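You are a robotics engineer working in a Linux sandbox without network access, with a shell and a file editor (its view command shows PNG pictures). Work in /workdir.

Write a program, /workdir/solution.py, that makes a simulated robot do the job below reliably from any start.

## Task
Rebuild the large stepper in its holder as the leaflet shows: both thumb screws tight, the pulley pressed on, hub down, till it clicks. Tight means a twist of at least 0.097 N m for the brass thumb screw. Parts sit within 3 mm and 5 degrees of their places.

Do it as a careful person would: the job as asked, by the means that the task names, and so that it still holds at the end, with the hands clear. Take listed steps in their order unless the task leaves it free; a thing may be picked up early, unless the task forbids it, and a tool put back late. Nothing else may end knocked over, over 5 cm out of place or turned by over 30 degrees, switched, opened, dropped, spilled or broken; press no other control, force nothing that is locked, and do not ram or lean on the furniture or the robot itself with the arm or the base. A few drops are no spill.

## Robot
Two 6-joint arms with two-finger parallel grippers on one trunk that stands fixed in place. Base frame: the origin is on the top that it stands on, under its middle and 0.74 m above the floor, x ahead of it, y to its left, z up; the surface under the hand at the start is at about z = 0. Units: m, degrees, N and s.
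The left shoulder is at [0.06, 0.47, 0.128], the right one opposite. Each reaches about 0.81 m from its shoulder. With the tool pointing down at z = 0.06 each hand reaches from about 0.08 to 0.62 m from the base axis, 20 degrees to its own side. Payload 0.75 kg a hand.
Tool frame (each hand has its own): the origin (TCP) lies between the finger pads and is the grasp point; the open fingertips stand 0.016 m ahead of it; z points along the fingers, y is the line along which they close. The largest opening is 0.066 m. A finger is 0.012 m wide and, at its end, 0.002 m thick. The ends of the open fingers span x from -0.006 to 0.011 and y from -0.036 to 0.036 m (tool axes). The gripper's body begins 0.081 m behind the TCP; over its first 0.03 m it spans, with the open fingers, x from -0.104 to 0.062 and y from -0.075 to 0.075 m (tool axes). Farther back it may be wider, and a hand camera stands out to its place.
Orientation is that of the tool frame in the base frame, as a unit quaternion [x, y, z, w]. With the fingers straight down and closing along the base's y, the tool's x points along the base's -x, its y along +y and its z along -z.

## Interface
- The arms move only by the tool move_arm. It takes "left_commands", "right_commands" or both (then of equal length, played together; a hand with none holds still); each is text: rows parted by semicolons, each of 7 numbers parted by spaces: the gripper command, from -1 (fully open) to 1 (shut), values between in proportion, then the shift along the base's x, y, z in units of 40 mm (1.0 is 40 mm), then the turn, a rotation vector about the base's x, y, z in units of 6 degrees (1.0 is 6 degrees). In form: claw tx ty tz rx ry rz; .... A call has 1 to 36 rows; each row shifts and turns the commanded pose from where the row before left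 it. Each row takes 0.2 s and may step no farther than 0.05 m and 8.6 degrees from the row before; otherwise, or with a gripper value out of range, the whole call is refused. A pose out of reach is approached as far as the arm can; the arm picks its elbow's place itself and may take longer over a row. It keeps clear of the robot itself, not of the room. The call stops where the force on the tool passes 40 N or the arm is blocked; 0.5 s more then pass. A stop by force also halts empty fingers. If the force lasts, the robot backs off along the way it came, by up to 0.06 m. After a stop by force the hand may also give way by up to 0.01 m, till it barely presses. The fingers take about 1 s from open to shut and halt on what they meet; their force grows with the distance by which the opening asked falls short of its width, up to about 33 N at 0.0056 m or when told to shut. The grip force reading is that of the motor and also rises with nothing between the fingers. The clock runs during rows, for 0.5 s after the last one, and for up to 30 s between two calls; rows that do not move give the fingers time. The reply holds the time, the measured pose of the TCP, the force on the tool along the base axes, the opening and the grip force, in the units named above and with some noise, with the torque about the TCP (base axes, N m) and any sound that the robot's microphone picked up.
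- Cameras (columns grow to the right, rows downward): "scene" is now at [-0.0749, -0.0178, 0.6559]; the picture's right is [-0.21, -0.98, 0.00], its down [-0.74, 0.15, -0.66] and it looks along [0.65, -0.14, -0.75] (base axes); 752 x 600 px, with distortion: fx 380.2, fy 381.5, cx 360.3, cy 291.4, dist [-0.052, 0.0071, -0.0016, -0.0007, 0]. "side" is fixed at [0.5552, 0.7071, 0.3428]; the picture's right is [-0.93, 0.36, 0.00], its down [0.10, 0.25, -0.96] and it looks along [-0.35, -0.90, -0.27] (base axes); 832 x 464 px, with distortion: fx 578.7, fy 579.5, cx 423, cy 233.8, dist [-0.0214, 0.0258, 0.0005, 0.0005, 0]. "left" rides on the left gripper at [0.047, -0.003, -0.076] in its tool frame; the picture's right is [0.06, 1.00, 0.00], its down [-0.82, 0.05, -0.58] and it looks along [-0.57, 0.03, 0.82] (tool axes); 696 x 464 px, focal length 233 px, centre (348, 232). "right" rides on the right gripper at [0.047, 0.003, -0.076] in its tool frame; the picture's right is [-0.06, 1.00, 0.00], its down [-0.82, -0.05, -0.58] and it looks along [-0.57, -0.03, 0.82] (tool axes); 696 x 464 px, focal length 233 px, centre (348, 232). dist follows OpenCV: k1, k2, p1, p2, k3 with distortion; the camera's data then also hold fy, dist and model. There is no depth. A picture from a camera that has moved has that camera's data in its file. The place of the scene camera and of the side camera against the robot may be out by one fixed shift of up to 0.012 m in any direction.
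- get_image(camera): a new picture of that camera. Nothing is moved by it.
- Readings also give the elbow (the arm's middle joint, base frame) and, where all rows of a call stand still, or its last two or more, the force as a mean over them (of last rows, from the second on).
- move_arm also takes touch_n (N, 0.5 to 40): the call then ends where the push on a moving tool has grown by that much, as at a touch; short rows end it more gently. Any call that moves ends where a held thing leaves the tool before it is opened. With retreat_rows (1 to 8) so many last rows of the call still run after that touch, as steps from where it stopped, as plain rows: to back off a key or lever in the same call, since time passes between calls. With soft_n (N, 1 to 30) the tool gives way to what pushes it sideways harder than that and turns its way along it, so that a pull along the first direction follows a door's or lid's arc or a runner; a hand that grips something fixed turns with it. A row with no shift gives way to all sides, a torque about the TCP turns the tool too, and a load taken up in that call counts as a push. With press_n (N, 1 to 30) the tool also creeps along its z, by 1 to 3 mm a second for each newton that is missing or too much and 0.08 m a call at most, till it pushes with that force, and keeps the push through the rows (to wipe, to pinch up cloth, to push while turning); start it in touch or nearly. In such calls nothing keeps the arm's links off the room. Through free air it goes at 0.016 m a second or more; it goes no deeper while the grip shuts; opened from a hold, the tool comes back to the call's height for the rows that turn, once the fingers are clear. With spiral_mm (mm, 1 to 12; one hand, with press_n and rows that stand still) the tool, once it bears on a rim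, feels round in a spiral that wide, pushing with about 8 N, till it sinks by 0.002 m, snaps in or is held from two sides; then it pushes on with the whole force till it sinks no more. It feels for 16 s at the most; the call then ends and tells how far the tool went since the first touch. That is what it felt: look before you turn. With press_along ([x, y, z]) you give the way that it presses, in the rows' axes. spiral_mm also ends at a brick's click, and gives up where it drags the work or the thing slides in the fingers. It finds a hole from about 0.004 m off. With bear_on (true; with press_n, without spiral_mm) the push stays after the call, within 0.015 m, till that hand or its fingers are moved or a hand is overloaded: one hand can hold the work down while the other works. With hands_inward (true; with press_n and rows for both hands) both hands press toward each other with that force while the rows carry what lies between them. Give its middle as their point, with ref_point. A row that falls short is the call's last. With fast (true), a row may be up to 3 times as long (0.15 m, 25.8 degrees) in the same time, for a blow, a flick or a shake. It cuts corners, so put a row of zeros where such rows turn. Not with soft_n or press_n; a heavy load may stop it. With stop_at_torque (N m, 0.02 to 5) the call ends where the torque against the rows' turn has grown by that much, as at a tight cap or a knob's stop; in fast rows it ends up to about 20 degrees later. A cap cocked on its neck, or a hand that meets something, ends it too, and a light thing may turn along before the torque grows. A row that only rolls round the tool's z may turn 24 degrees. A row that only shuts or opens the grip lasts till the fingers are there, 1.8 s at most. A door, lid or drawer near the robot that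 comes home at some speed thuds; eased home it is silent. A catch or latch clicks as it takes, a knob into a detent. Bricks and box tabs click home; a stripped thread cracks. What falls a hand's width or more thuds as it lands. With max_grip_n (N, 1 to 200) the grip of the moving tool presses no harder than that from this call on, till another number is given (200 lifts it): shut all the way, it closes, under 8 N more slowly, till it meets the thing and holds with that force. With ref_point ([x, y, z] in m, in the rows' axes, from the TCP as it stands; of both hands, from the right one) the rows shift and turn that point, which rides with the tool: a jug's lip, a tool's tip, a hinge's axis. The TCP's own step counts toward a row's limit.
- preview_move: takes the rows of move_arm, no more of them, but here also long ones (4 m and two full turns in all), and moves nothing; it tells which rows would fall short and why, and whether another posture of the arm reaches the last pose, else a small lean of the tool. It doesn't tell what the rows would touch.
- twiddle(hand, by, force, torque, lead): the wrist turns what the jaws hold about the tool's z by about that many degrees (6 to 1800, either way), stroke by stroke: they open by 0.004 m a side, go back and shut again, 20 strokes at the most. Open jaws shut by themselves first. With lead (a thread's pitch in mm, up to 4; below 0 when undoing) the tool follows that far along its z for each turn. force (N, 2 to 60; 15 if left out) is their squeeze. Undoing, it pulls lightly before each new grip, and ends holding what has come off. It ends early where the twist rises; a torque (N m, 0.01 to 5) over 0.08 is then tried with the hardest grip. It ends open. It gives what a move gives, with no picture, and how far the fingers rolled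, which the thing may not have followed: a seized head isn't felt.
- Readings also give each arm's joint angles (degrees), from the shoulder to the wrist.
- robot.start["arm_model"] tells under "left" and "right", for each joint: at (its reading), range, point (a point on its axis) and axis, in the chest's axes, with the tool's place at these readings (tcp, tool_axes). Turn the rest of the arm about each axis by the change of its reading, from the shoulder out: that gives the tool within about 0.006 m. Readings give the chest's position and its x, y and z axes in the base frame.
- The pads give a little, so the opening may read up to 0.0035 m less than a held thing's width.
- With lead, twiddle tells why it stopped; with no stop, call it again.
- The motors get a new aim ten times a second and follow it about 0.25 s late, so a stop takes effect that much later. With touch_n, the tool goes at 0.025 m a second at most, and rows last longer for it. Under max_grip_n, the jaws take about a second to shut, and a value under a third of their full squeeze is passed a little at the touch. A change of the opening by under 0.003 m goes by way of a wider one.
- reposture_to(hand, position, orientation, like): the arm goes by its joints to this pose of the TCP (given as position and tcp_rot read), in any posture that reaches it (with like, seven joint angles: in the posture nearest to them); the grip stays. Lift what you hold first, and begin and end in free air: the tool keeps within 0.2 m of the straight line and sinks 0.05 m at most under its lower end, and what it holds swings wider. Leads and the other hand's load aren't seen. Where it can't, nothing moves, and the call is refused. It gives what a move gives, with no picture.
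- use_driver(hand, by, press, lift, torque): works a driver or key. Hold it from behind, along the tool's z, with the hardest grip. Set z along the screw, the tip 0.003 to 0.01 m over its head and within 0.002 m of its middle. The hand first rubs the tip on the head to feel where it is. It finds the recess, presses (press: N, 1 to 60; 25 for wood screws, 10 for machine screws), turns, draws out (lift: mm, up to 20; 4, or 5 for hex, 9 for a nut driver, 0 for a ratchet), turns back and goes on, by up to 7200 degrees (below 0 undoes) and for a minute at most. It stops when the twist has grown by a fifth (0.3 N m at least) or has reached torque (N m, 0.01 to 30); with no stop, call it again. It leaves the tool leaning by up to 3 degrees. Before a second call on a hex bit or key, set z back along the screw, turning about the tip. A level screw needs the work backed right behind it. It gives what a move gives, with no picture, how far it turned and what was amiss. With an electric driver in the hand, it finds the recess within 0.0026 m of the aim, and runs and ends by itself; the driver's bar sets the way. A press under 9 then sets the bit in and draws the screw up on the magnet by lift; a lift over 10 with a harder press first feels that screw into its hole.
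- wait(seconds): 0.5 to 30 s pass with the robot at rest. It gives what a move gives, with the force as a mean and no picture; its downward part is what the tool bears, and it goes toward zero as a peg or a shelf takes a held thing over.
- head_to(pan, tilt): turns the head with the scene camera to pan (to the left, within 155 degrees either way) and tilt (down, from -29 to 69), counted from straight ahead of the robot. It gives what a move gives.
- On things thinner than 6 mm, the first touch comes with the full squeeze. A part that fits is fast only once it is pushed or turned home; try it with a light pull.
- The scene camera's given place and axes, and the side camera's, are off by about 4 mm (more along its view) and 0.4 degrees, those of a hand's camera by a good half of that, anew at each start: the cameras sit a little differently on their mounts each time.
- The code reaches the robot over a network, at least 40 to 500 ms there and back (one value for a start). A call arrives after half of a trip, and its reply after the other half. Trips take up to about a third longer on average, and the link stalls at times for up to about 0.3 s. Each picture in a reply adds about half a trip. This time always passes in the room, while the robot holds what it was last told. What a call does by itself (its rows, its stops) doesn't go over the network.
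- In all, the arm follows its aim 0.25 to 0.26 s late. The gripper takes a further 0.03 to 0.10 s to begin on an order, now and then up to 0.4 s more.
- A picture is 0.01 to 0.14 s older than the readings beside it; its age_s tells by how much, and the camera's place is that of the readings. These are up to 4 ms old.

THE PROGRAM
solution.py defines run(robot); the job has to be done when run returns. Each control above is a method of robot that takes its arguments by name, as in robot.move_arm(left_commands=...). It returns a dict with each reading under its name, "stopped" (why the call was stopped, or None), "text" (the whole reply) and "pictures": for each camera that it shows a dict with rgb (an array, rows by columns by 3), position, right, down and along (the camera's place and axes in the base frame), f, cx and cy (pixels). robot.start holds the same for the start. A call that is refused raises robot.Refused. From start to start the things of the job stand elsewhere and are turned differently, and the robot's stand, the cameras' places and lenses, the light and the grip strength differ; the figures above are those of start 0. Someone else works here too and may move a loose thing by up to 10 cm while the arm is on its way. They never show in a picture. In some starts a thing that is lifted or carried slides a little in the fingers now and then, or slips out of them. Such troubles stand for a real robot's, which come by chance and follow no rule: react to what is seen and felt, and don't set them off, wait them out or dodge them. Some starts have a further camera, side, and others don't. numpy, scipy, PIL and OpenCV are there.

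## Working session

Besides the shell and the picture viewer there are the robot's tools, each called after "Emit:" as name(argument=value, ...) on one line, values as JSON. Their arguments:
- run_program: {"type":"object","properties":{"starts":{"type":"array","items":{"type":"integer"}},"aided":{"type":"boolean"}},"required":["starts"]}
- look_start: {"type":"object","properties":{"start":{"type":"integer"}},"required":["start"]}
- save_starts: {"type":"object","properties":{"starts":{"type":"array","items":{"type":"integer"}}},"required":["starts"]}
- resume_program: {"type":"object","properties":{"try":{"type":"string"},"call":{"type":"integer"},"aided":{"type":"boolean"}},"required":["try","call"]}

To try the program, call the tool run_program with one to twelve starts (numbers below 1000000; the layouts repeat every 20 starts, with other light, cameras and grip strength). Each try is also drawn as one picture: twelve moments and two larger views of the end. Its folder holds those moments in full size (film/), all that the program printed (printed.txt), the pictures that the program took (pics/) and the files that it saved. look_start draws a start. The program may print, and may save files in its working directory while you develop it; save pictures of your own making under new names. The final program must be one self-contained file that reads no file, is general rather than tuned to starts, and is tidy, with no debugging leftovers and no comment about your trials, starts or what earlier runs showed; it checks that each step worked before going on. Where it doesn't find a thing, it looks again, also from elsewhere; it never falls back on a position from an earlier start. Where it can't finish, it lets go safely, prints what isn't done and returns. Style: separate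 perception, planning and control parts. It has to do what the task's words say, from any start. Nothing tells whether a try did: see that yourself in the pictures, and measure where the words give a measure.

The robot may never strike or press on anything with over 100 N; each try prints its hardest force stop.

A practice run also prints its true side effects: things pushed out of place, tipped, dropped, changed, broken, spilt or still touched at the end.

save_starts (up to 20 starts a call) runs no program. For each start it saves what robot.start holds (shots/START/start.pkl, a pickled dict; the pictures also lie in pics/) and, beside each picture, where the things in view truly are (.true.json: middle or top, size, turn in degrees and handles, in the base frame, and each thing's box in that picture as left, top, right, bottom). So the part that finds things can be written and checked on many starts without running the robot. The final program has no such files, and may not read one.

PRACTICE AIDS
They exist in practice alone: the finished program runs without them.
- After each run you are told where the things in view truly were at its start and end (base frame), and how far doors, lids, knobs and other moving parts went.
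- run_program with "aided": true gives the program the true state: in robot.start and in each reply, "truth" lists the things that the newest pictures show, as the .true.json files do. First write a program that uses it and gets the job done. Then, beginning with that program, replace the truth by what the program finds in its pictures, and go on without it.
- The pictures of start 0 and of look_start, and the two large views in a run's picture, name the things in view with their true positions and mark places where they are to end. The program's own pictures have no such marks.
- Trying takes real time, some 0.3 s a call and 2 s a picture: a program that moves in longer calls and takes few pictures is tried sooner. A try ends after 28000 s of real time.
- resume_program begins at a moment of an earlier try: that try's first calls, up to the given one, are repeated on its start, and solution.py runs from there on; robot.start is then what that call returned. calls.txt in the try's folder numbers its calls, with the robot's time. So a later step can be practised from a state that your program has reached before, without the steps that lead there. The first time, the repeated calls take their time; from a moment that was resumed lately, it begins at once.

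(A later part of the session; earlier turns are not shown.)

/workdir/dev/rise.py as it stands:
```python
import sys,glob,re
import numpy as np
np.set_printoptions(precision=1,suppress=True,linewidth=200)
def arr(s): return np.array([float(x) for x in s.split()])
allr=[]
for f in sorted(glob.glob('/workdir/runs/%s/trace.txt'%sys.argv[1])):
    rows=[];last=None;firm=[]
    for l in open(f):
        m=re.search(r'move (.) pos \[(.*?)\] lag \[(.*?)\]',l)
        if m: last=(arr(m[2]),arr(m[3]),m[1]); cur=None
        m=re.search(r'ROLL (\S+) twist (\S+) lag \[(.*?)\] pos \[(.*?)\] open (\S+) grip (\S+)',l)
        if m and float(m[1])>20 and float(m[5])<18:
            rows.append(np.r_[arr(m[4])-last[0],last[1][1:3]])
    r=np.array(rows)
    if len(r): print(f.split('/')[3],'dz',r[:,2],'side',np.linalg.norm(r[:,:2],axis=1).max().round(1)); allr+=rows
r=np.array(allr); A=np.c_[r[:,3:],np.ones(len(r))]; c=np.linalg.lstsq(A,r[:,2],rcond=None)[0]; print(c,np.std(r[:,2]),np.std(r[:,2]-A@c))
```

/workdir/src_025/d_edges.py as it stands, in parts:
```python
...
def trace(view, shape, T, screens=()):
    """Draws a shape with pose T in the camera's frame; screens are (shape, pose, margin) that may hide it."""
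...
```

```bash
cd /workdir && cp -r src src_030 && cd dev && python rise.py '030_*' && cat > pecks.py <<'E'
import sys,glob,re,collections
for f in sorted(glob.glob('/workdir/runs/%s/trace.txt'%sys.argv[1])):
    T=open(f).read(); c=collections.Counter(re.findall(r'LOWER (\w+)',T))
    print(f.split('/')[3],dict(c),'firm',T.count('FIRM'),'BAD',T.count('BAD'),'identF',len(re.findall(r'IDENT .* False',T)),'rocked',T.count('ROCKED True'))
E
python pecks.py '030_*'; cd ..; for s in 614 619 630; do echo == $s; grep -v "miss \| move " runs/030_start$s/trace.txt | grep -B5 -A3 TROUBLE | cut -c1-170; done
```

```text
030_start612 dz [-0.5 -1.1  0.2  0.3 -0.5 -0.1  0.  -0.1 -0.2 -0.3 -0.2 -0.3 -0.3 -0.5] side 2.4
030_start613 dz [-0.5 -0.6  0.3  0.1  0.7  0.   0.3 -0.5 -0.5 -0.5 -0.1 -0.4 -0.4 -0.5] side 1.9
030_start614 dz [-1.5 -0.7  0.  -0.5 -0.3 -0.3 -0.3 -0.2 -0.7 -0.7 -0.6 -0.9 -0.3 -0.4] side 1.8
030_start615 dz [ 0.3 -0.4  0.5 -0.1 -0.1  0.4  0.1 -0.4 -0.4 -0.2 -0.5 -0.2 -0.1 -0.2] side 2.5
030_start616 dz [ 0.9 -0.9 -0.2  0.3 -0.4  0.7 -0.1 -0.7 -0.4 -0.4 -0.5 -0.3 -0.4 -0.1] side 2.4
030_start617 dz [-0.5  1.2 -0.9 -0.1  0.7  1.3  6.5 -0.8 -0.4 -0.6 -0.5  0.1 -0.1 -0.2] side 4.4
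030_start618 dz [-0.3 -0.3 -0.3  1.  -0.1 -0.3  0.6 -0.3 -0.6 -0.6 -0.3 -0.8 -0.8 -0.4] side 1.6
030_start619 dz [-0.1 -0.2 -0.1 -0.5 -0.5 -0.1  0.2 -0.4 -0.3  0.2 -0.3  0.  -0.2  0.1] side 2.3
030_start620 dz [-0.5  0.3  0.2  0.5  1.   0.3  1.3 -0.5 -1.  -0.6  0.1 -1.1 -1.7  0.9] side 1.6
030_start627 dz [-0.1 -0.3 -0.2 -0.2 -0.6  0.   0.3  0.1  0.4  0.7 -1.1  1.9  0.7] side 2.7
030_start630 dz [-0.3  0.  -0.3  0.1 -0.2  0.   0.  -0.5  0.2  0.7  0.3  0.1  0.1  0.4] side 2.3
030_start631 dz [-0.7 -0.1 -0.4 -0.7 -0.5 -0.2 -0.3 -0.6 -0.7 -0.3 -0.4 -0.5 -0.6 -0.7] side 2.2
[-1.4 -1.1 -2.3] 0.7254337176262278 0.6887085453734818
030_start612 {'rear': 1, 'stator': 1, 'rotor': 6, 'front': 4, 'thumb': 10, 'pulley': 2} firm 4 BAD 9 identF 0 rocked 0
030_start613 {'rear': 1, 'stator': 1, 'rotor': 6, 'front': 4, 'thumb': 10, 'pulley': 2} firm 3 BAD 25 identF 0 rocked 0
030_start614 {'rear': 1, 'stator': 2, 'rotor': 6, 'front': 4, 'thumb': 10, 'pulley': 3} firm 4 BAD 28 identF 0 rocked 0
030_start615 {'rear': 2, 'stator': 1, 'rotor': 5, 'front': 4, 'thumb': 10, 'pulley': 2} firm 4 BAD 29 identF 1 rocked 0
030_start616 {'rear': 1, 'stator': 1, 'rotor': 5, 'front': 4, 'thumb': 12, 'pulley': 2} firm 6 BAD 13 identF 0 rocked 0
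030_start617 {'rear': 4, 'stator': 1, 'rotor': 6, 'front': 4, 'thumb': 10, 'pulley': 2} firm 3 BAD 8 identF 0 rocked 0
030_start618 {'rear': 3, 'stator': 1, 'rotor': 6, 'front': 4, 'thumb': 10, 'pulley': 2} firm 3 BAD 10 identF 0 rocked 0
030_start619 {'rear': 1, 'stator': 1, 'rotor': 6, 'front': 7, 'thumb': 10, 'pulley': 2} firm 4 BAD 22 identF 3 rocked 0
030_start620 {'rear': 3, 'stator': 1, 'rotor': 6, 'front': 4, 'thumb': 11, 'pulley': 2} firm 2 BAD 20 identF 0 rocked 0
030_start627 {'rear': 1, 'stator': 1, 'rotor': 6, 'front': 4, 'thumb': 10, 'pulley': 2} firm 5 BAD 28 identF 0 rocked 0
030_start630 {'stator': 1, 'rotor': 6, 'front': 4, 'thumb': 10, 'pulley': 2} firm 3 BAD 22 identF 0 rocked 0
030_start631 {'rear': 2, 'stator': 1, 'rotor': 7, 'front': 4, 'thumb': 10, 'pulley': 2} firm 3 BAD 26 identF 0 rocked 0
== 614
[111  155] == inspect ['front end cap']
[113  159]    l front end cap sup 0.89 vis 154 sur 1.6 ok  d[ 5.4  0.1 -4.9  0.4 -2.1  0.5]
[113  159] IDENT front end cap True True [140.  13.  10.] tilt 2 yaw -2 
[113  159] PICK front end cap left at [139.  13.  -0.] tilt 0 slant 0/0 cost 0.32 [-80.  29.  88.  -1.  62. -76.]
[115  166]    l front end cap sup 0.23 vis 170 sur 2.4 BAD d[ 1.2  0.6  2.7  0.1 -0.2 -0.3]
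[115  166] TROUBLE the front end cap isn't where it should be
[115  166] == recover []
[116  169] == doubt ['front end cap']
[118  174] SURVEY pulley [ 271. -218.   14.] tilt 0 yaw -0 score 0.85 guises 1
== 619
[ 73  146] == put_down ['rotor']
[ 76  158]    r rotor         sup 0.63 vis 144 sur 1.1 ok  d[-0.2 -0.  -0.3 -0.   0.2  0.1]
[ 78  160]    r rotor         sup 0.64 vis 143 sur 0.4 ok  d[-0.   0.  -0.1  0.   0.   0.1]
[ 79  163] == let_go ['rotor']
[ 83  169]    r rotor         sup 0.44 vis  72 sur 0.9 BAD d[-0.5 -1.9 -0.4 -0.1  1.2  0. ]
[ 83  169] TROUBLE the rotor isn't where it should be
[ 83  169] == recover []
[ 84  172] == doubt ['rotor']
[ 86  177] SURVEY front end cap [ 173. -247.   15.] tilt 0 yaw 61 score 0.92 guises 0
== 630
[ 16   34]    l rear end cap  sup 0.87 vis 224 sur 0.9 ok  d[ 0.   0.3 -0.3 -0.   0.2  0. ]
[ 18   35]    l rear end cap  sup 0.83 vis 232 sur 0.9 ok  d[-0.4  0.1  0.1 -0.   0.1  0. ]
[ 21   39]    l rear end cap  sup 0.81 vis 223 sur 0.7 ok  d[-0.7  0.1 -0.   0.2  0.5  0.3]
[ 21   39] == set_in ['rear end cap']
[ 23   49] STOP stopped in row 20 (left hand): the held thing left the tool; the commanded pose is now the measured one
[ 23   49] TROUBLE the left arm was stopped: stopped in row 20 (left hand): the held thing left the tool; the commanded pose is now the measured one
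[ 23   49] == recover []
[ 24   51] == doubt ['rear end cap']
[ 28   60] SURVEY stator [439. 327.  25.] tilt 0 yaw 154 score 0.88 guises 0
--
[119  216] == inspect ['front end cap']
[121  220]    l front end cap sup 0.91 vis 167 sur 1.0 ok  d[ 1.7 -3.6 -4.2  0.6 -0.2 -0.5]
[121  220] IDENT front end cap True True [471.  63.  11.] tilt 1 yaw 84 
[121  220] PICK front end cap left at [471.  63.   0.] tilt 0 slant 20/20 cost 0.52 [-51.  42.  67.  20.  58. -52.]
[123  226]    l front end cap sup 0.29 vis 171 sur 2.5 BAD d[ 1.2  2.4 -2.   0.2 -0.1 -0. ]
[123  226] TROUBLE the front end cap isn't where it should be
[123  226] == recover []
[124  230] == doubt ['front end cap']
[126  234] SURVEY pulley [ 383. -281.   14.] tilt 0 yaw -0 score 0.88 guises 1
```

```bash
cd /workdir; grep -v "miss \| move " runs/030_start630/trace.txt | awk '$1=="[" && $2>=23 && $2<=42' | cut -c1-170; echo; grep "ROLL [0-9][0-9][0-9]\|FIRM" runs/030_start627/trace.txt | cut -c1-170; echo;  grep -v "miss \| move " runs/030_start619/trace.txt | awk '$1=="[" && $2>=83 && $2<=99 || $1~/^\[10[0-9]/' | cut -c1-170
```

```text
[ 23   49] STOP stopped in row 20 (left hand): the held thing left the tool; the commanded pose is now the measured one
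[ 23   49] TROUBLE the left arm was stopped: stopped in row 20 (left hand): the held thing left the tool; the commanded pose is now the measured one
[ 23   49] == recover []
[ 24   51] == doubt ['rear end cap']
[ 28   60] SURVEY stator [439. 327.  25.] tilt 0 yaw 154 score 0.88 guises 0
[ 28   60] SURVEY front end cap [467.  60.  15.] tilt 0 yaw 84 score 0.90 guises 0
[ 28   60] SURVEY pulley [ 382. -284.   14.] tilt 0 yaw -0 score 0.88 guises 0
[ 28   60] SURVEY thumb screw [ 367. -195.   78.] tilt 0 yaw -0 score 0.80 guises 1
[ 28   60] SURVEY thumb screw [ 427. -191.   78.] tilt 0 yaw -0 score 0.72 guises 1
[ 28   60] SURVEY rotor [ 192. -162.   20.] tilt 89 yaw -179 score 0.67 guises 2
[ 28   60] HEAD 0 leaflet (array([0.54, 0.04]), 1) places 142 clutter 2
[ 28   60] == install ['rear end cap']
[ 28   60] == check_motor []
[ 30   67]    l holder        sup 0.86 vis 165 sur 0.7 ok  d[-0.5  0.1 -0.3  0.1 -0.1 -0. ]
[ 30   67] == inspect ['rear end cap']
[ 32   71]    l rear end cap  sup 0.86 vis 203 sur 0.3 ok  d[ 0.3  0.9  0.8 -0.8 -0.6 -0.6] seat[ 0.3  0.7  0.8 -0.8 -0.6 -0.3]
[ 32   71] IDENT rear end cap True True [270.  27.  21.] tilt 1 yaw 1 
[ 32   71] SETTLE rear end cap [ 0.1  1.   0.9 -0.1 -0.  -0.3]
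[ 32   71] == install ['stator']
[ 32   71] == inspect ['stator']
[ 34   76]    l stator        sup 0.81 vis 150 sur 1.5 ok  d[ 2.6  7.4  6.   1.9 -0.6 -0.6]
[ 34   76] IDENT stator True True [434. 323.  30.] tilt 2 yaw 154 
[ 34   76] PICK stator left at [435. 323.  10.] tilt 0 slant 0/0 cost 0.06 [-23.  17. 103.   3.  61.   4.]
[ 36   80]    l stator        sup 0.84 vis 161 sur 1.0 ok  d[-0.3  0.   0.   0.  -0.4  0. ]
[ 38   81]    l stator        sup 0.81 vis 168 sur 0.6 ok  d[ 0.2 -0.  -0.2  0.1 -0.1  0.1]
[ 40   84]    l stator        sup 0.84 vis 176 sur 0.8 ok  d[ 0.2 -0.2  0.   0.1  0.1 -0.2]

[214  373] ROLL 310 twist 0.049 lag [ 0.24 -1.46 -0.29  0.12 -0.29  0.61] pos [411.2  75.7 113.1] open 14.1 grip 8.1 F [ 4.1 -6.   2.8]
[226  394] ROLL 310 twist 0.070 lag [ 0.12 -1.49 -0.06  0.04 -0.16  0.6 ] pos [412.1  75.5 108.4] open 14.1 grip 8.6 F [ 1.7 -2.  -0.3]
[238  413] ROLL 310 twist 0.110 lag [ 0.08 -1.46 -0.18  0.11 -0.17  0.38] pos [411.6  75.6 110.1] open 14.1 grip 8.1 F [-2.   1.5 -0.2]
[252  435] ROLL 310 twist 0.091 lag [ 0.18 -1.29 -0.28  0.15 -0.09  0.16] pos [410.4  76.  109.7] open 14.1 grip 7.9 F [-0.8  0.4 -0.7]
[266  457] ROLL 310 twist 0.082 lag [ 0.12 -1.31 -0.31  0.12 -0.08  0.58] pos [411.3  75.8 108.8] open 14.1 grip 8.6 F [ 0.6 -0.9 -0.6]
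[278  476] ROLL 310 twist 0.072 lag [ 0.13 -1.17 -0.51  0.15 -0.01  0.46] pos [411.3  75.8 109.9] open 13.9 grip 8.5 F [-5.7  5.7  0.6]
[290  496] ROLL 310 twist 0.132 lag [ 0.16 -1.32 -0.12  0.18 -0.4   1.01] pos [410.9  75.5 108.1] open 14.1 grip 8.3 F [-3.   3.3 -1.4]
[313  525] FIRM [0.06, 0.08, 0.09, 0.12, 0.12, 0.14, 0.1, 0.11, 0.08] free 0.104 height 0.3 tilt 0
[334  548] FIRM [0.09, 0.12, 0.17, 0.17, 0.15, 0.1, 0.05, 0.05, 0.09, 0.14, 0.14, 0.1, 0.05, 0.06] free 0.104 height 0.2 tilt 0
[344  568] ROLL 310 twist 0.080 lag [ 0.17 -1.36 -0.67 -0.02 -0.14  0.63] pos [444.1  28.5 112.2] open 14.1 grip 8.0 F [-7.6  7.5 -6. ]
[356  588] ROLL 310 twist 0.062 lag [ 0.12 -1.37 -0.65 -0.08 -0.03  0.77] pos [445.6  27.6 111.4] open 14.1 grip 8.4 F [-1.7  1.2  0.3]
[368  607] ROLL 310 twist 0.061 lag [ 0.   -1.3  -0.53  0.02 -0.47  0.65] pos [445.7  28.5 111.9] open 14.3 grip 8.5 F [-9.8 12.2 -0.6]
[380  628] ROLL 310 twist 0.047 lag [ 0.18 -1.33 -0.93  0.21  0.75  0.19] pos [445.2  26.5 110.6] open 14.3 grip 8.7 F [ 11.3 -13.5   3.2]
[392  648] ROLL 310 twist 0.079 lag [ 0.06 -1.32 -0.48  0.18 -0.37  0.61] pos [445.2  27.7 113. ] open 14.3 grip 9.0 F [-8.7 10.4 -6.1]
[404  667] ROLL 310 twist 0.063 lag [ 0.1  -1.33 -0.68 -0.11  0.03  0.67] pos [446.1  27.3 109.8] open 14.5 grip 9.1 F [ 0.1 -1.7  0.1]
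[438  724] FIRM [0.1] free 0.100 height 0.1 tilt 8
[460  750] FIRM [0.11, 0.14, 0.16, 0.17, 0.18, 0.19, 0.18] free 0.100 height 0.3 tilt 8
[475  766] FIRM [0.08, 0.07, 0.13, 0.19, 0.2, 0.14, 0.1, 0.06] free 0.100 height 0.3 tilt 8

[ 83  169]    r rotor         sup 0.44 vis  72 sur 0.9 BAD d[-0.5 -1.9 -0.4 -0.1  1.2  0. ]
[ 83  169] TROUBLE the rotor isn't where it should be
[ 83  169] == recover []
[ 84  172] == doubt ['rotor']
[ 86  177] SURVEY front end cap [ 173. -247.   15.] tilt 0 yaw 61 score 0.92 guises 0
[ 86  177] SURVEY pulley [335. -49.  14.] tilt 0 yaw 0 score 0.86 guises 0
[ 86  177] SURVEY thumb screw [ 364. -187.   77.] tilt 0 yaw 0 score 0.81 guises 0
[ 86  177] SURVEY thumb screw [ 425. -186.   77.] tilt 0 yaw 0 score 0.77 guises 1
[ 86  177] SURVEY rotor [128. -27.  33.] tilt 0 yaw 0 score 0.74 guises 0
[ 86  177] HEAD 0 leaflet (array([0.53, 0.07]), 0) places 139 clutter 2
[ 86  177] == install ['rotor']
[ 86  177] == check_motor []
[ 88  184]    l holder        sup 0.85 vis 109 sur 0.7 ok  d[ 0.2 -0.6 -0.5 -0.2 -0.  -0.1]
[ 88  184]    l rear end cap  sup 0.88 vis  17 sur 2.3 ok  d[ 0.   0.6 -0.1 -0.2 -0.  -0.1] seat[ 0.1  0.7 -0.1 -0.2  0.  -0.1]
[ 88  184]    l stator        sup 0.84 vis 151 sur 1.1 ok  d[ 0.   0.1  0.3  0.2 -0.  -0.1] seat[ 0.1  0.2  0.3  0.2  0.  -0.4]
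[ 88  184] == inspect ['rotor']
[ 90  188]    l rotor         sup 0.79 vis  88 sur 2.1 ok  d[ 6.1  1.2 -6.4  0.  -0.2 -0. ]
[ 90  188] IDENT rotor True True [132. -27.  27.] tilt 0 yaw 0 
[ 90  188] PICK rotor left at [132. -27.  -2.] tilt 0 slant 0/0 cost 0.06 [-84.  33.  72.   5.  72. -61.]
[ 92  193]    l rotor         sup 0.76 vis 106 sur 0.6 ok  d[ 0.5 -0.   0.7 -0.1 -0.2  0. ]
[ 94  195]    l rotor         sup 0.75 vis 124 sur 0.5 ok  d[ 0.2 -0.1 -0.1 -0.1 -0.1 -0. ]
[ 96  197]    l rotor         sup 0.71 vis 143 sur 1.2 ok  d[0.5 0.2 0.2 0.1 0.2 0. ]
[ 99  201]    l rotor         sup 0.74 vis 104 sur 0.1 ok  d[-0.2 -0.  -0.1 -0.1 -0.  -0. ]
[ 99  201] == set_in ['rotor']
[101  207]    l rotor         sup 0.73 vis 104 sur 0.8 ok  d[-0.3  0.  -0.3  0.1  0.3 -0. ] seat[ 0.5 -1.1 65.1  0.5  0.2  0. ]
[101  207]    l stator        sup 0.84 vis 100 sur 1.0 ok  d[-0.7  0.5  0.5  0.1  0.1 -0.3] seat[-0.6  0.6  0.5  0.1  0.1 -0.6]
[101  207]    l rear end cap  sup 0.89 vis   9 sur 0.3 BAD d[ 0.  -0.1 -0.  -0.1 -0.   0. ] seat[ 0.1  0.2 -0.  -0.1  0.   0. ]
[101  207]    l holder        sup 0.91 vis 114 sur 2.0 ok  d[ 0.1 -0.8 -0.2 -0.3 -0.   0.1]
[103  209]    l rotor         sup 0.73 vis 104 sur 0.3 ok  d[ 0.  -0.  -0.1  0.   0.  -0. ] seat[ 0.6  0.4 51.7  0.5 -0.   0. ]
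[103  209]    l stator        sup 0.80 vis 115 sur 1.3 ok  d[ 0.1  0.5  0.3  0.4 -0.   0. ] seat[ 0.1  0.6  0.3  0.4 -0.  -0.3]
[103  209]    l rear end cap  sup 0.91 vis  10 sur 0.4 BAD d[ 0.  -0.1 -0.  -0.  -0.   0. ] seat[ 0.1  0.3 -0.  -0.   0.  -0. ]
[103  209]    l holder        sup 0.92 vis 111 sur 2.1 ok  d[ 0.1 -0.6 -0.2 -0.2 -0.1  0.1]
[105  211]    l rotor         sup 0.71 vis 105 sur 0.1 ok  d[-0. -0.  0.  0.  0. -0.] seat[ 0.3  0.6 39.7  0.1 -0.3 -0. ]
[105  211]    l stator        sup 0.76 vis 118 sur 0.6 ok  d[-0.1 -0.1  0.1  0.1  0.  -0.1] seat[-0.   0.1  0.2  0.2  0.  -0.4]
[105  211]    l rear end cap  sup 0.94 vis  10 sur 0.2 BAD d[ 0.1  0.  -0.  -0.  -0.   0. ] seat[ 0.1  0.5 -0.   0.   0.  -0. ]
[105  211]    l holder        sup 0.92 vis 104 sur 1.3 ok  d[-0.  -0.4 -0.1 -0.  -0.   0.1]
[105  211] LOWER rotor to [ 0.  -0.1 41. ] got [ 0.3  0.8 39.7  0.1 -0.3  0. ]
[107  213]    l rotor         sup 0.73 vis 105 sur 0.2 ok  d[-0.  0.  0.  0.  0. -0.] seat[ 1.5 -0.4 36.3 -0.1 -0.4 -0. ]
[107  213]    l stator        sup 0.77 vis 119 sur 1.3 ok  d[0.4 0.2 0.1 0.2 0.  0.1] seat[ 0.4  0.4  0.2  0.2  0.  -0.3]
[107  213]    l rear end cap  sup 0.95 vis  10 sur 0.2 BAD d[ 0. -0. -0. -0. -0.  0.] seat[ 0.2  0.6 -0.   0.   0.  -0. ]
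[107  213]    l holder        sup 0.92 vis 104 sur 1.1 ok  d[ 0.2 -0.3 -0.1 -0.  -0.   0. ]
[107  213] LOWER rotor to [-0.1 -0.1 34.6] got [ 1.2 -0.5 36.3 -0.2 -0.4  0. ]
[109  215]    l rotor         sup 0.72 vis  94 sur 0.5 ok  d[ 0.  -0.1 -0.2 -0.   0.  -0. ] seat[ 0.6  0.2 25.1  0.  -0.3 -0. ]
[109  215]    l stator        sup 0.73 vis 119 sur 0.7 ok  d[-0.   0.3  0.   0.2  0.  -0.1] seat[ 0.   0.5  0.   0.2  0.  -0.5]
[109  215]    l rear end cap  sup 0.97 vis  10 sur 0.1 BAD d[ 0. -0. -0. -0. -0.  0.] seat[ 0.1  0.8  0.   0.   0.  -0. ]
[109  215]    l holder        sup 0.92 vis  97 sur 0.5 ok  d[-0.  -0.1 -0.1  0.   0.   0. ]
[109  215] LOWER rotor to [-0.  -0.1 24.6] got [ 0.6  0.  25.2 -0.1 -0.3 -0. ]
```

```bash
cd /workdir; cat dev/x_inj.py; grep -v "miss " runs/030_start627/trace.txt | awk '{n=substr($0,2,3)+0} n>=404 && n<=438' | cut -c1-170;  grep -v "miss \| move " runs/030_start627/trace.txt | grep -A14 "STOP" | cut -c1-150
```

```text
# dev only: opens the fingers in mid-air once for some parts, to practise getting over a drop
_NAMES = {HOLDER: 'motor holder', REAR_CAP: 'rear end cap', STATOR: 'wound stator', ROTOR: 'toothed rotor', FRONT_CAP: 'front end cap', SCREW: 'brass thumb screw', PULLEY: 'blue belt pulley'}
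_X = {}
def _truth(thing):
    return [(np.round(np.array(t['centre']) * 1e3).tolist(), t['tilt']) for t in REC.truth.get(_NAMES[thing.kind], [])]
_set_in = Job.set_in
def _x_set_in(job, hand, thing, yaw):
    if not _X:
        rng = _X['rng'] = np.random.default_rng(int(job.robot.start['pictures']['scene']['rgb'].sum()) % 100000)
        _X['v'] = [[job.rear, job.front][rng.integers(2)], [job.rotor, job.screws[rng.integers(2)]][rng.integers(2)]] + [job.pulley] * (rng.random() < .6)
    if thing not in _X['v']: return _set_in(job, hand, thing, yaw)
    _X['v'].remove(thing); rng = _X['rng']; hold = inverse(thing.T) @ hand.T; arm = job.arms[hand]
    goal = job.seat(thing) @ pose(Z * (thing.kind.gates[0] + ARRIVAL) * MM) @ turn(Z * yaw) @ hold; lo = 0.25
    if (thing.kind.symmetry or thing.kind is PULLEY) and rng.random() < 0.65:
        opts = []
        for _ in range(400):
            T = pose((rng.uniform(.24, .42), rng.uniform(-.2, .2), .15)) @ tool_pose(rng.uniform(0, 6.28), rng.uniform(-1, 1) * 1.2) @ turn(Z * rng.uniform(0, 6.28))
            if np.linalg.norm((T - job.holder.T)[:2, 3]) > .11 and strain(hand, T) < 3 and job.survey.leaflet.clearance(carry(T, np.vstack(gripper_points(.066)))).min() > .02: opts.append((tilt_of(T @ inverse(hold)), T))
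        if opts: goal = max(opts, key=lambda o: o[0])[1]; lo = 0.85
    def cut(rows, **o):
        k = int(len(rows) * rng.uniform(lo, 0.9)); rows = rows[:k + 2]
        for a in range(0, len(rows), 36):
            text = "; ".join(" ".join(f"{v:.5f}" for v in (arm.claw if a + i < k else -1, *row)) for i, row in enumerate(rows[a:a + 36]))
            arm.note(job.robot.move_arm(**{hand.name + "_commands": text}))
        arm.aim = arm.aim; arm.guess_aim(); raise Trouble('X dropped the ' + thing.kind.name)
    arm.play = cut
    try: job.travel(hand, goal)
    finally: del arm.play
Job.set_in = _x_set_in
hook(Eyes, 'identify', after=lambda r, eyes, hand, thing, margin: say('   TRUE', _truth(thing)))
hook(Bench, 'put_down', after=lambda r, job, hand, thing: say('   TRUE', _truth(thing)))
[404  667] ROLL 310 twist 0.063 lag [ 0.1  -1.33 -0.68 -0.11  0.03  0.67] pos [446.1  27.3 109.8] open 14.5 grip 9.1 F [ 0.1 -1.7  0.1]
[405  668] ROLL 5 twist 0.103 lag [ 0.04 -1.19 -1.05  0.07  0.44  0.09] pos [446.2  27.1 109.3] open 14.3 grip 8.0 F [ 1.8 -3.6  0.1]
[406  669] ROLL 5 twist 0.070 lag [ 0.05 -1.19 -1.   -0.08  0.28  0.72] pos [446.3  27.6 109.5] open 14.1 grip 7.6 F [-1.9  0.6  0.1]
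[408  672]  move l pos [447.1  26.9 130. ] lag [-0.05 -1.34  0.25  0.04 -0.83 -0.12] F [-6.1  7.8 -1.6] open 25.2
[409  676] ROLL -320 twist -0.076 lag [-0.08 -1.24 -1.26 -0.05  0.42 -0.64] pos [447.1  26.8 123.1] open 25.2 grip 0.0 F [ 6.9 -8.3  1.7]
[410  677]  move l pos [446.6  27.8 123.4] lag [-0.03 -2.62  0.46 -0.03 -0.65 -0.33] F [  7.4 -10.1   1.9] open 25.2
[411  677]    l thumb screw   sup 0.83 vis  29 sur 0.4 ok  d[-0.1  0.2 -0.5 -0.   0.1 -0.1] seat[-0.   0.1  1.8  0.1  0.   0. ]
[411  677]    l front end cap sup 0.66 vis  61 sur 0.7 ok  d[ 0.1 -0.1  0.5 -0.1 -0.1 -0.1] seat[ 0.1 -0.3  0.6 -0.1 -0.2  0.2]
[412  679]  move l pos [446.2  27.6 109.8] lag [-0.   -2.06 -0.5  -0.07  0.05  0.14] F [ 10.4 -13.    1.9] open 25.2
[413  679]    l thumb screw   sup 0.75 vis  31 sur 0.5 ok  d[-0.  -0.1  0.3  0.1  0.   0. ] seat[ 0.1 -0.1  2.1  0.3 -0.   0. ]
[413  679]    l front end cap sup 0.65 vis  59 sur 0.7 ok  d[ 0.2 -0.   0.2  0.1 -0.  -0.1] seat[ 0.2 -0.2  0.4  0.  -0.1  0.1]
[415  682]  move l pos [445.7  28.  109.6] lag [-0.02 -1.5  -0.43  0.01 -0.25 -0.07] F [ 7.  -9.4  2.9] open 14.3
[416  687] STOP stopped in row 14 (left hand): the held thing left the tool; the commanded pose is now the measured one
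[416  687] TROUBLE the left arm was stopped: stopped in row 14 (left hand): the held thing left the tool; the commanded pose is now the measured one
[416  687] == recover []
[418  691]  move l pos [450.9  26.9 155.2] lag [-0.02  0.1  -3.22 -0.11  1.28  0.19] F [-10.7  12.   -3.3] open 21.4
[419  698]  move l pos [328.7 300.2 252.1] lag [-0.1  -0.87 -0.7   0.56  0.74 -0.35] F [ 5.7 -3.8  2.4] open 21.4
[420  698] SURVEY pulley [ 227. -208.   14.] tilt 0 yaw 0 score 0.89 guises 0
[420  698] HEAD 0 leaflet (array([0.52, 0.03]), -2) places 176 clutter 2
[420  698] == review ['holder']
[421  703]  move l pos [412.4  68.5 180.7] lag [-0.5  -0.44 -1.32  0.69  0.17 -0.11] F [-5.8  6.7 -2.2] open 65.9
[422  703]    l holder        sup 0.83 vis  89 sur 0.7 ok  d[-0.2 -0.7 -0.4 -0.1  0.1  0.1]
[422  703] ROCKED False [ 0.  -0.  -0.1 -0.1 -0.1 -0.4]
[422  703] == check_motor []
[423  707]  move l pos [421.3  90.8 196.6] lag [-0.   -0.55 -1.05  0.27 -0.01  0.12] F [-7.1  6.6 -1.8] open 65.9
[424  707]    l holder        sup 0.75 vis 101 sur 0.4 ok  d[-0.  -0.  -0.2  0.1 -0.  -0. ]
[424  707]    l rear end cap  sup 0.81 vis  33 sur 2.6 ok  d[ 0.4  1.7 -0.1 -0.  -0.  -0.3] seat[ 0.4  1.7 -0.2 -0.1 -0.1 -0.6]
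[424  707]    l stator        sup 0.77 vis  44 sur 1.1 ok  d[ 0.2 -0.2 -0.   0.1  0.1  1.1] seat[ 0.2 -0.  -0.3  0.1  0.1  0.4]
[424  707]    l rotor         sup 0.48 vis  20 sur 1.6 BAD d[ 0.1 -0.2  0.   0.3  0.1 -0. ] seat[ 0.1 -0.2 -0.3  0.3  0.2 -0. ]
[424  707]    l front end cap sup 0.74 vis 103 sur 3.5 ok  d[ 0.2 -1.2  0.4  0.4 -0.  -0.6] seat[ 0.2 -1.5  0.5  0.3 -0.1 -0.3]
[424  707]    l thumb screw   sup 0.86 vis  28 sur 1.3 ok  d[ 0.1 -0.2 -0.5  0.1  0.1 -0.3] seat[-0.1  0.  -0.3 -0.2 -0.   0. ]
[424  707]    l thumb screw   sup 0.71 vis  17 sur 1.8 ok  d[ 0.1  0.  -1.1 -0.   0.1  0.1] seat[ 0.2 -0.   0.8  0.1  0.1 -0. ]
[424  707] == tighten ['thumb screw']
[425  711]  move l pos [449.   26.2 135.4] lag [-0.45 -1.62  0.53  0.25 -0.89  0.26] F [-7.9  8.4 -2.2] open 24.6
[426  711]    l thumb screw   sup 0.73 vis  26 sur 3.0 ok  d[-2.  -3.   0.9 -0.1  0.1  0.1] seat[-1.9 -3.   1.9  0.   0.1  0. ]
[426  711]    l front end cap sup 0.71 vis  85 sur 2.9 ok  d[-0.4 -0.6  0.8  0.1  0.2 -0.1] seat[-0.4 -1.4  0.9  0.1  0.2 -0.4]
[427  713]  move l pos [450.   22.7 129.9] lag [-0.22 -1.83 -0.18 -0.01  0.45  0.19] F [ 10.1 -10.3   2.4] open 24.6
[428  713]    l thumb screw   sup 0.80 vis  31 sur 3.3 ok  d[ 1.2  1.8 -1.2 -0.  -0.1 -0. ] seat[ 1.3  1.8 -0.6  0.1 -0.1  0. ]
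[428  713]    l front end cap sup 0.73 vis  87 sur 1.3 ok  d[ 0.2  0.   0.6  0.3  0.1 -0.1] seat[ 0.3 -0.8  0.8  0.2  0.  -0.4]
[429  714]  move l pos [448.5  24.7 121.6] lag [-0.23 -2.39 -0.1   0.11  0.17 -0.02] F [ 10.6 -13.    1.5] open 24.6
[430  714]    l thumb screw   sup 0.84 vis  27 sur 1.5 ok  d[ 0.2  0.4 -0.4 -0.1 -0.  -0. ] seat[ 0.3  0.4  0.  -0.1 -0.   0. ]
[430  714]    l front end cap sup 0.71 vis  84 sur 1.1 ok  d[-0.  -0.1  0.3  0.1  0.2 -0.1] seat[ 0.  -0.9  0.4  0.1  0.1 -0.4]
[431  717]  move l pos [448.2  24.4 107.4] lag [-0.24 -3.06  1.37  0.14 -0.94  0.15] F [ 12.3 -15.1   2.6] open 24.6
[432  717]    l thumb screw   sup 0.76 vis  30 sur 1.7 ok  d[ 0.4  0.6 -0.3 -0.1  0.1  0. ] seat[ 0.5  0.6 -0.1 -0.1  0.1 -0. ]
[432  717]    l front end cap sup 0.78 vis  80 sur 1.4 ok  d[-0.1 -0.2  0.3  0.2  0.1 -0. ] seat[-0.1 -1.   0.4  0.2  0.1 -0.4]
[434  720]  move l pos [447.   24.5 107.5] lag [-0.26 -1.04 -1.21  0.25  0.35 -0.16] F [-9.4 10.9  0.2] open 13.9
[435  720] ROLL 5 twist 0.183 lag [-0.23 -1.23 -0.68  0.65 -0.31  0.63] pos [445.2  24.  108.2] open 13.7 grip 33.1 F [-11.7  13.4  -0.4]
[436  722] ROLL 5 twist 0.200 lag [-0.17 -1.3  -0.53  0.65 -0.4   0.63] pos [444.9  23.6 108.4] open 13.7 grip 33.1 F [-7.8  8.  -0.2]
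[437  723] ROLL 5 twist 0.203 lag [-0.14 -1.31 -0.49  0.65 -0.4   0.58] pos [444.7  23.3 108.5] open 13.7 grip 33.1 F [-3.4  2.2 -0.2]
[438  724] FIRM [0.1] free 0.100 height 0.1 tilt 8
[416  687] STOP stopped in row 14 (left hand): the held thing left the tool; the commanded pose is now the measured one
[416  687] TROUBLE the left arm was stopped: stopped in row 14 (left hand): the held thing left the tool; the commanded pose is now the measured one
[416  687] == recover []
[420  698] SURVEY pulley [ 227. -208.   14.] tilt 0 yaw 0 score 0.89 guises 0
[420  698] HEAD 0 leaflet (array([0.52, 0.03]), -2) places 176 clutter 2
[420  698] == review ['holder']
[422  703]    l holder        sup 0.83 vis  89 sur 0.7 ok  d[-0.2 -0.7 -0.4 -0.1  0.1  0.1]
[422  703] ROCKED False [ 0.  -0.  -0.1 -0.1 -0.1 -0.4]
[422  703] == check_motor []
[424  707]    l holder        sup 0.75 vis 101 sur 0.4 ok  d[-0.  -0.  -0.2  0.1 -0.  -0. ]
[424  707]    l rear end cap  sup 0.81 vis  33 sur 2.6 ok  d[ 0.4  1.7 -0.1 -0.  -0.  -0.3] seat[ 0.4  1.7 -0.2 -0.1 -0.1 -0.6]
[424  707]    l stator        sup 0.77 vis  44 sur 1.1 ok  d[ 0.2 -0.2 -0.   0.1  0.1  1.1] seat[ 0.2 -0.  -0.3  0.1  0.1  0.4]
[424  707]    l rotor         sup 0.48 vis  20 sur 1.6 BAD d[ 0.1 -0.2  0.   0.3  0.1 -0. ] seat[ 0.1 -0.2 -0.3  0.3  0.2 -0. ]
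[424  707]    l front end cap sup 0.74 vis 103 sur 3.5 ok  d[ 0.2 -1.2  0.4  0.4 -0.  -0.6] seat[ 0.2 -1.5  0.5  0.3 -0.1 -0.3]
[424  707]    l thumb screw   sup 0.86 vis  28 sur 1.3 ok  d[ 0.1 -0.2 -0.5  0.1  0.1 -0.3] seat[-0.1  0.  -0.3 -0.2 -0.   0. ]
```

```bash
cd /workdir; cat src/f_survey.py
```

```text
# =============================================================================
# Perception, part 4: finding the things anywhere on the table
# =============================================================================
# Against the table top's colour: brightness, red over blue, green over both; then how far each varies.
PAINTS = {"table": ((-0.05, 0.0, 0.0), (0.35, 0.045, 0.02)), "wood": ((0.05, 0.46, 0.02), (0.35, 0.12, 0.025)),
          "paper": ((0.32, 0.23, -0.02), (0.12, 0.04, 0.02)), "silver": ((0.1, 0.15, -0.045), (0.3, 0.045, 0.02)),
          "steel": ((-0.5, 0.13, -0.045), (0.3, 0.06, 0.025)), "black": ((-1.2, 0.15, -0.04), (0.3, 0.2, 0.06)),
          "copper": ((-0.85, 0.6, -0.05), (0.35, 0.2, 0.05)), "orange": ((-0.2, 1.1, -0.03), (0.35, 0.25, 0.05)),
          "brass": ((-0.3, 1.05, 0.19), (0.5, 0.3, 0.07)), "blue": ((-0.7, -0.75, -0.06), (0.5, 0.25, 0.06))}
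RUDDY, BRIGHT, DULL = ("copper", "orange"), ("silver", "paper", "steel"), ("steel", "black", "silver")


def patch(radii, heights):
    return np.array([(*point, z) for z in heights for radius in radii for point in circle(radius, count=12)[0]]) * MM


def frame_patch():
    points = rectangle(65.4, 65.4, count=8)[0]
    return np.c_[points, np.full(len(points), 15.5)][(points[:, 1] > -32) | (np.abs(points[:, 0]) > 13)] * MM


# Points of each kind, the paints that show there and their usual share. A kind is spotted by its first entry.
COATS = {HOLDER: [(frame_patch(), RUDDY, 0.8), (patch([3], [14]) - Y * 32.7 * MM, DULL, 0.8)],
         STATOR: [(patch([19, 22], [37]), RUDDY, 0.35), (patch([11, 24], [20, 38]), RUDDY + ("black",), 0.8)],
         REAR_CAP: [(patch([12, 24], [15]), BRIGHT, 0.9)],
         FRONT_CAP: [(patch([12, 24], [17]), BRIGHT, 0.9)],
         ROTOR: [(patch([5, 11], [17, 29, 41]), DULL, 0.9)],
         SCREW: [(patch([2, 4], [70, 76]), ("brass",), 0.7)],
         PULLEY: [(patch([3, 7], [6, 14]), ("blue",), 0.8)]}


@dataclass
class Leaflet:
    """The leaflet leans back from its foot. T lies in the middle of the foot, with x pointing back."""
    T: np.ndarray
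    WIDTH, LEAN = 0.43, 36 * DEG

    def clearance(self, points):
        behind, aside, height = np.moveaxis(carry(inverse(self.T), points), -1, 0)
        return np.maximum(height * np.sin(self.LEAN) - behind * np.cos(self.LEAN), np.abs(aside) - self.WIDTH / 2 - 0.02)


class Chart:
    """The paints in a picture, which can be looked up at any place over the table."""
    CELL = 3 * MM
    GRID = np.stack(np.meshgrid(np.arange(-0.048, 0.68, CELL), np.arange(-0.46, 0.46, CELL), 0.0, indexing="ij"), axis=-1)[:, :, 0]

    def __init__(self, view, camera):
        self.view, self.to_camera = view, inverse(camera)
        red, green, blue = np.moveaxis(np.log(cv2.GaussianBlur(view.rgb, (0, 0), 0.7) + 8), 2, 0)
        tones = np.dstack([(red + green + blue) / 3, red - blue, green - (red + blue) / 2])
        pixels = self.pixels(self.GRID[36:176:2, 20:-20:2])
        top = view.sample(tones, pixels)[view.holds(pixels)]
        top = top[top[:, 0] > np.percentile(top[:, 0], 90) - 0.6]
        tones -= np.median(top[top[:, 1] < np.percentile(top[:, 1], 15) + 0.07], axis=0)
        odds = {name: (1 + (((tones - np.float32(mean)) / np.float32(deviation)) ** 2).sum(axis=2) / 6) ** -4.5
                for name, (mean, deviation) in PAINTS.items()}
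        total = sum(odds.values()) + 1e-6
        self.tones, self.paints = tones, {name: value / total for name, value in odds.items()}

    def pixels(self, points):
        return self.view.project(carry(self.to_camera, points))

    def share(self, paints, points):
        """How much of these paints shows at a grid of points."""
        pixels = self.pixels(points)
        return sum(self.view.sample(self.paints[name], pixels) for name in paints) * self.view.holds(pixels, 0)

    def coat(self, kind, T):
        """How well the paints fit a kind at that pose, from 0 to 1."""
        return np.prod([min(1.0, self.share(paints, carry(T, points)[None]).mean() / usual) ** 0.5
                        for points, paints, usual in COATS[kind]])

    def explain(self, shape, T, paints):
        """Fades a thing's paints where it stands, so that they aren't taken for something else."""
        covered = np.zeros(self.view.size[::-1], np.uint8)
        for corners in shape.skin:
            outline = np.round(np.clip(self.pixels(carry(T, corners)), -4000, 4000)).astype(np.int32)
            cv2.fillConvexPoly(covered, cv2.convexHull(outline), 1)
        for name in set(paints):
            self.paints[name][cv2.dilate(covered, np.ones((3, 3))) > 0] *= 0.3

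    def fade_unchanged(self, earlier):
        """Fades all paints where an earlier chart of the same view looks the same."""
        near = np.ones((3, 3))
        change = np.maximum(self.tones - cv2.dilate(earlier.tones, near), cv2.erode(earlier.tones, near) - self.tones).max(axis=2)
        changed = cv2.dilate(np.clip(change / 0.1 - 0.6, 0, 1), np.ones((5, 5)))
        for paint in self.paints.values():
            paint *= 0.35 + 0.65 * changed

    def spots(self, kind, height, allowed):
        """Where, at that height, the kind's paint shows, the most marked place first."""
        grid, size = self.GRID + Z * height, 2 * int(kind.girth * 0.45 * MM / self.CELL) + 1
        shown = self.share(COATS[kind][0][1], grid)
        score = cv2.blur(shown, (size, size)) - 0.75 * cv2.blur(shown, (2 * size + 3, 2 * size + 3))
        peaks = (score >= cv2.dilate(score, np.ones((size + 4, size + 4)))) & (score > 0.05) & allowed
        return grid[peaks][np.argsort(-score[peaks])]

    def leaflet(self):
        """The longest straight line with paper behind it and none before it."""
        best, grid = (-np.inf,), self.GRID[36:] + X * 0.1
        for yaw in np.arange(-20, 20.1, 1.5) * DEG:
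            T = standing(0.37, 0, 0, yaw) @ pose(-X * 0.37)
            paper = self.share(("paper", "silver"), carry(T, grid))
            step = cv2.filter2D(paper, -1, np.r_[-np.ones(5), 0, np.ones(5)][:, None] / 5)
            row = int(np.argmax(step.sum(axis=1)))
            if step[row].sum() > best[0]:
                best = step[row].sum(), T, row, paper[row:row + 20].max(axis=0, initial=0) * (step[row] > 0.3)
        length, T, row, shown = best
        covered = np.convolve(shown > 0.4, np.ones(int(Leaflet.WIDTH / self.CELL)), "same")
        middle = grid[row, covered > covered.max() - 1.5].mean(axis=0)
        return Leaflet(T @ pose(middle)) if length * self.CELL > 0.12 else None

    def free_places(self, allowed):
        """Places on the bare table or a bare board, each with the room round it."""
        places = []
        for paint, height in ("table", 0.0), ("wood", BOARD_HEIGHT):
            grid = self.GRID + Z * height
            bare = (cv2.blur(self.share((paint,), grid), (3, 3)) > 0.5) & allowed
            room = cv2.distanceTransform(np.pad(bare, 1).astype(np.uint8), cv2.DIST_L2, 5)[1:-1, 1:-1] * self.CELL
            places += [entry for entry in zip(grid[::12, ::12].reshape(-1, 3), room[::12, ::12].ravel()) if entry[1] > 0.025]
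        return places

    def clutter(self, height=0.09):
        """The upper corners of whatever large stands beside the work."""
        covered = (self.share(("table", "wood"), self.GRID) < 0.3) & (np.abs(self.GRID[..., 1]) > 0.385)
        outlines = cv2.findContours(covered.astype(np.uint8), cv2.RETR_EXTERNAL, cv2.CHAIN_APPROX_SIMPLE)[0]
        return [self.GRID[outline[:, 0, 1], outline[:, 0, 0]] + Z * height for outline in outlines
                if cv2.contourArea(outline) * self.CELL ** 2 > 15e-4]


@dataclass
class Sighting:
    kind: Kind
    shape: Shape
    T: np.ndarray
    support: float          # by the picture's edges
    score: float = 0.0      # with its paints and earlier disappointments weighed in

    @property
    def middle(self):
        return self.kind.middle(self.T)

    def near(self, point, distance):
        return np.linalg.norm((self.middle - point)[:2]) < distance


def sightings(chart, kind, allowed, screens, strayed):
    """Every place in a picture where a kind might stand or lie. One that has strayed is looked for more widely."""
    view, camera, found = chart.view, inverse(chart.to_camera), []
    reach = min(16.0, 0.35 * kind.girth) * MM
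    for tipped in (0.0,) if kind is HOLDER or (kind.symmetry and not strayed) else (0.0, np.pi / 2):
        shape = SLEEVED_SCREW if kind is SCREW and not tipped else kind.shape
        yaws = np.arange(0, 360, 12) if tipped else np.arange(0, 360 // kind.symmetry, 8) if kind.symmetry else np.zeros(1)
        height = carry(kind.on_table((0, 0), 0, tipped), COATS[kind][0][0])[:, 2].mean()
        for spot in chart.spots(kind, height, allowed)[:9 if strayed else 5]:
            priors = [kind.on_table(spot, yaw * DEG, tipped) for yaw in yaws]
            tried = [(*search_shifts(view, shape, chart.to_camera @ prior, reach, screens, 1.0 + 0.5 * bool(kind.symmetry)), prior)
                     for prior in priors]
            tried.sort(key=lambda entry: -entry[0] - 0.5 * chart.coat(kind, camera @ entry[1]))
            for _, start, prior in tried[:6 if tipped else 3]:
                fit = fit_edges(view, shape, chart.to_camera @ prior, kind.resting_doubt(prior, 12, 8), start, screens, (3, 2.5))
                usual = 0.85 if tipped else 1.0
                found.append(Sighting(kind, shape, camera @ fit.T, usual * (fit.support - 0.004 * fit.surprise ** 2)))
    return found


class Survey:
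    """Finds roughly where the loose things are, in pictures of the whole table."""
    SURE, LIKELY = 0.62, 0.35       # the scores that replace a belief, and that start one
    ORDER = (HOLDER, STATOR, REAR_CAP, FRONT_CAP, PULLEY, SCREW, ROTOR)

    def __init__(self, robot, belief, things):
        self.robot, self.belief, self.things = robot, belief, things
        self.leaflet, self.places, self.clutter, self.refuted = None, [], [], []
        self.pan, self.first_charts = None, {}
        belief.put("head", np.eye(4), spread(7, 0.4))     # the scene camera's error

    def allowed(self, beside_trunk=False):
        """The cells of a chart that the arms can work at."""
        x, y, _ = np.moveaxis(Chart.GRID, -1, 0)
        return (((x > 0.08) | beside_trunk) & (x < 0.62) & (np.abs(y) < 0.43) & (np.hypot(x, y) > 0.08)
                & (np.hypot(x - 0.06, np.abs(y) - 0.47) > 0.15) & (self.leaflet.clearance(Chart.GRID) > 0))

    def from_head(self, pan):
        """One picture of the scene camera. It has to show the leaflet, which bounds the work."""
        if pan != self.pan:
            self.robot.head_to(pan=pan, tilt=58)
            self.belief.loosen("head", spread(1.5, 0.1))
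            self.pan = pan
        view = View(self.robot.get_image(camera="scene")["pictures"]["scene"])
        camera = self.belief.exact(view.place) @ self.belief.get("head")
        chart = Chart(view, camera.T)
        self.leaflet = self.leaflet or chart.leaflet()
        if self.leaflet:
            self.places, self.clutter = chart.free_places(self.allowed()), chart.clutter()
            self.search(chart, camera, [], self.first_charts.get(pan))
            self.first_charts.setdefault(pan, chart)

    def from_hand(self, view, hand):
        chart, fingers = Chart(view, hand.camera().T), fingers_shape(hand.opening)
        chart.explain(fingers, hand.T, PAINTS)
        self.search(chart, hand.camera(), [(fingers, chart.to_camera @ hand.T, 0.8 * MM)])

    def refute(self, thing):
        """A close look didn't show the thing where it was believed to be."""
        self.refuted.append((thing.kind, thing.middle))
        thing.lose()

    def search(self, chart, camera, screens, earlier=None):
        """Goes through the things, the known and the plain ones first. Each explains its part of the picture."""
        def explain(thing):
            paints = [name for _, names, _ in COATS[thing.kind] for name in names] + list(DULL) * (thing.kind is not PULLEY)
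            chart.explain(thing.shape, thing.T, RUDDY if thing.kind is HOLDER and strayed else paints)
            placed.append(thing)

        def seen(kind):
            if kind not in cache:
                cache[kind] = sightings(chart, kind, self.allowed(kind in strayed), screens, kind in strayed)
            return self.ranked(cache[kind], chart, placed)
        placed, cache = [], {}
        sought = sorted((thing for thing in self.things if not (thing.identified or thing.parent)),
                        key=lambda thing: (thing.kind is not HOLDER and not thing.found, self.ORDER.index(thing.kind)))
        strayed = [thing.kind for thing in sought if thing.strayed and not thing.found]
        for thing in self.things:
            if thing not in sought:
                explain(thing)
        for thing in sought:
            if earlier and thing.strayed and not thing.found:
                chart.fade_unchanged(earlier)
                earlier = None
            found = seen(thing.kind)
            if thing.kind is REAR_CAP and any(other.kind is FRONT_CAP and other not in placed for other in sought):
                alike = seen(FRONT_CAP)
                found.sort(key=lambda mine: -mine.score - max([other.score for other in alike if not other.near(mine.middle, 0.04)],
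                                                              default=0.0))
            if found and found[0].score > (self.SURE if thing.found else self.LIKELY):
                self.take(thing, found, camera)
            if thing.found:
                explain(thing)

    def ranked(self, found, chart, placed):
        """Those of the sightings whose place is still free, the likeliest first."""
        for sighting in found:
            letdowns = sum(kind is sighting.kind and sighting.near(point, 0.015) for kind, point in self.refuted)
            sighting.score = sighting.support * chart.coat(sighting.kind, sighting.T) * 0.75 ** letdowns
        return sorted((sighting for sighting in found
                       if not any(sighting.near(other.middle, 0.35 * (other.kind.girth + sighting.kind.girth) * MM)
                                  for other in placed if not (other.kind is HOLDER or other.held))),
                      key=lambda sighting: -sighting.score)

    def take(self, thing, found, camera):
        """Believes the first sighting. For a round part, those of its other ways to rest there are kept as guises."""
        kind, best, T = thing.kind, found[0], found[0].T
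        lying = tilt_of(T) > 45 * DEG
        prior = kind.on_table(best.middle, np.arctan2(T[1, 2], T[0, 2]) if lying else yaw_of(T), lying * np.pi / 2)
        thing.shape = best.shape
        thing.set_loose(prior, kind.resting_doubt(prior, 60, 30 if kind.symmetry or lying else 0.1))
        sight = unit(T[:3, :3].T @ (best.middle - camera.T[:3, 3]))
        error = spread(1.5, 1.0 if kind is HOLDER else (8, 8, 3) if kind.symmetry else (4, 4, 90))
        error[:3, :3] += np.outer(sight, sight) * (40 * MM) ** 2
        middle = pose(Z * kind.waist * MM)
        self.belief.update(camera.inverse() @ thing.estimate() @ middle, inverse(camera.T) @ T @ middle, np.linalg.inv(error))
        others = [best]
        for other in found if not kind.symmetry else ():
            distinct = all(angle_between(other.T[:3, 2], known.T[:3, 2]) > 30 * DEG for known in others)
            if distinct and other.near(best.middle, kind.height * MM) and other.score > 0.6 * best.score:
                others.append(other)
        thing.guises = [(other.shape, inverse(T) @ other.T) for other in others[1:4]]
```

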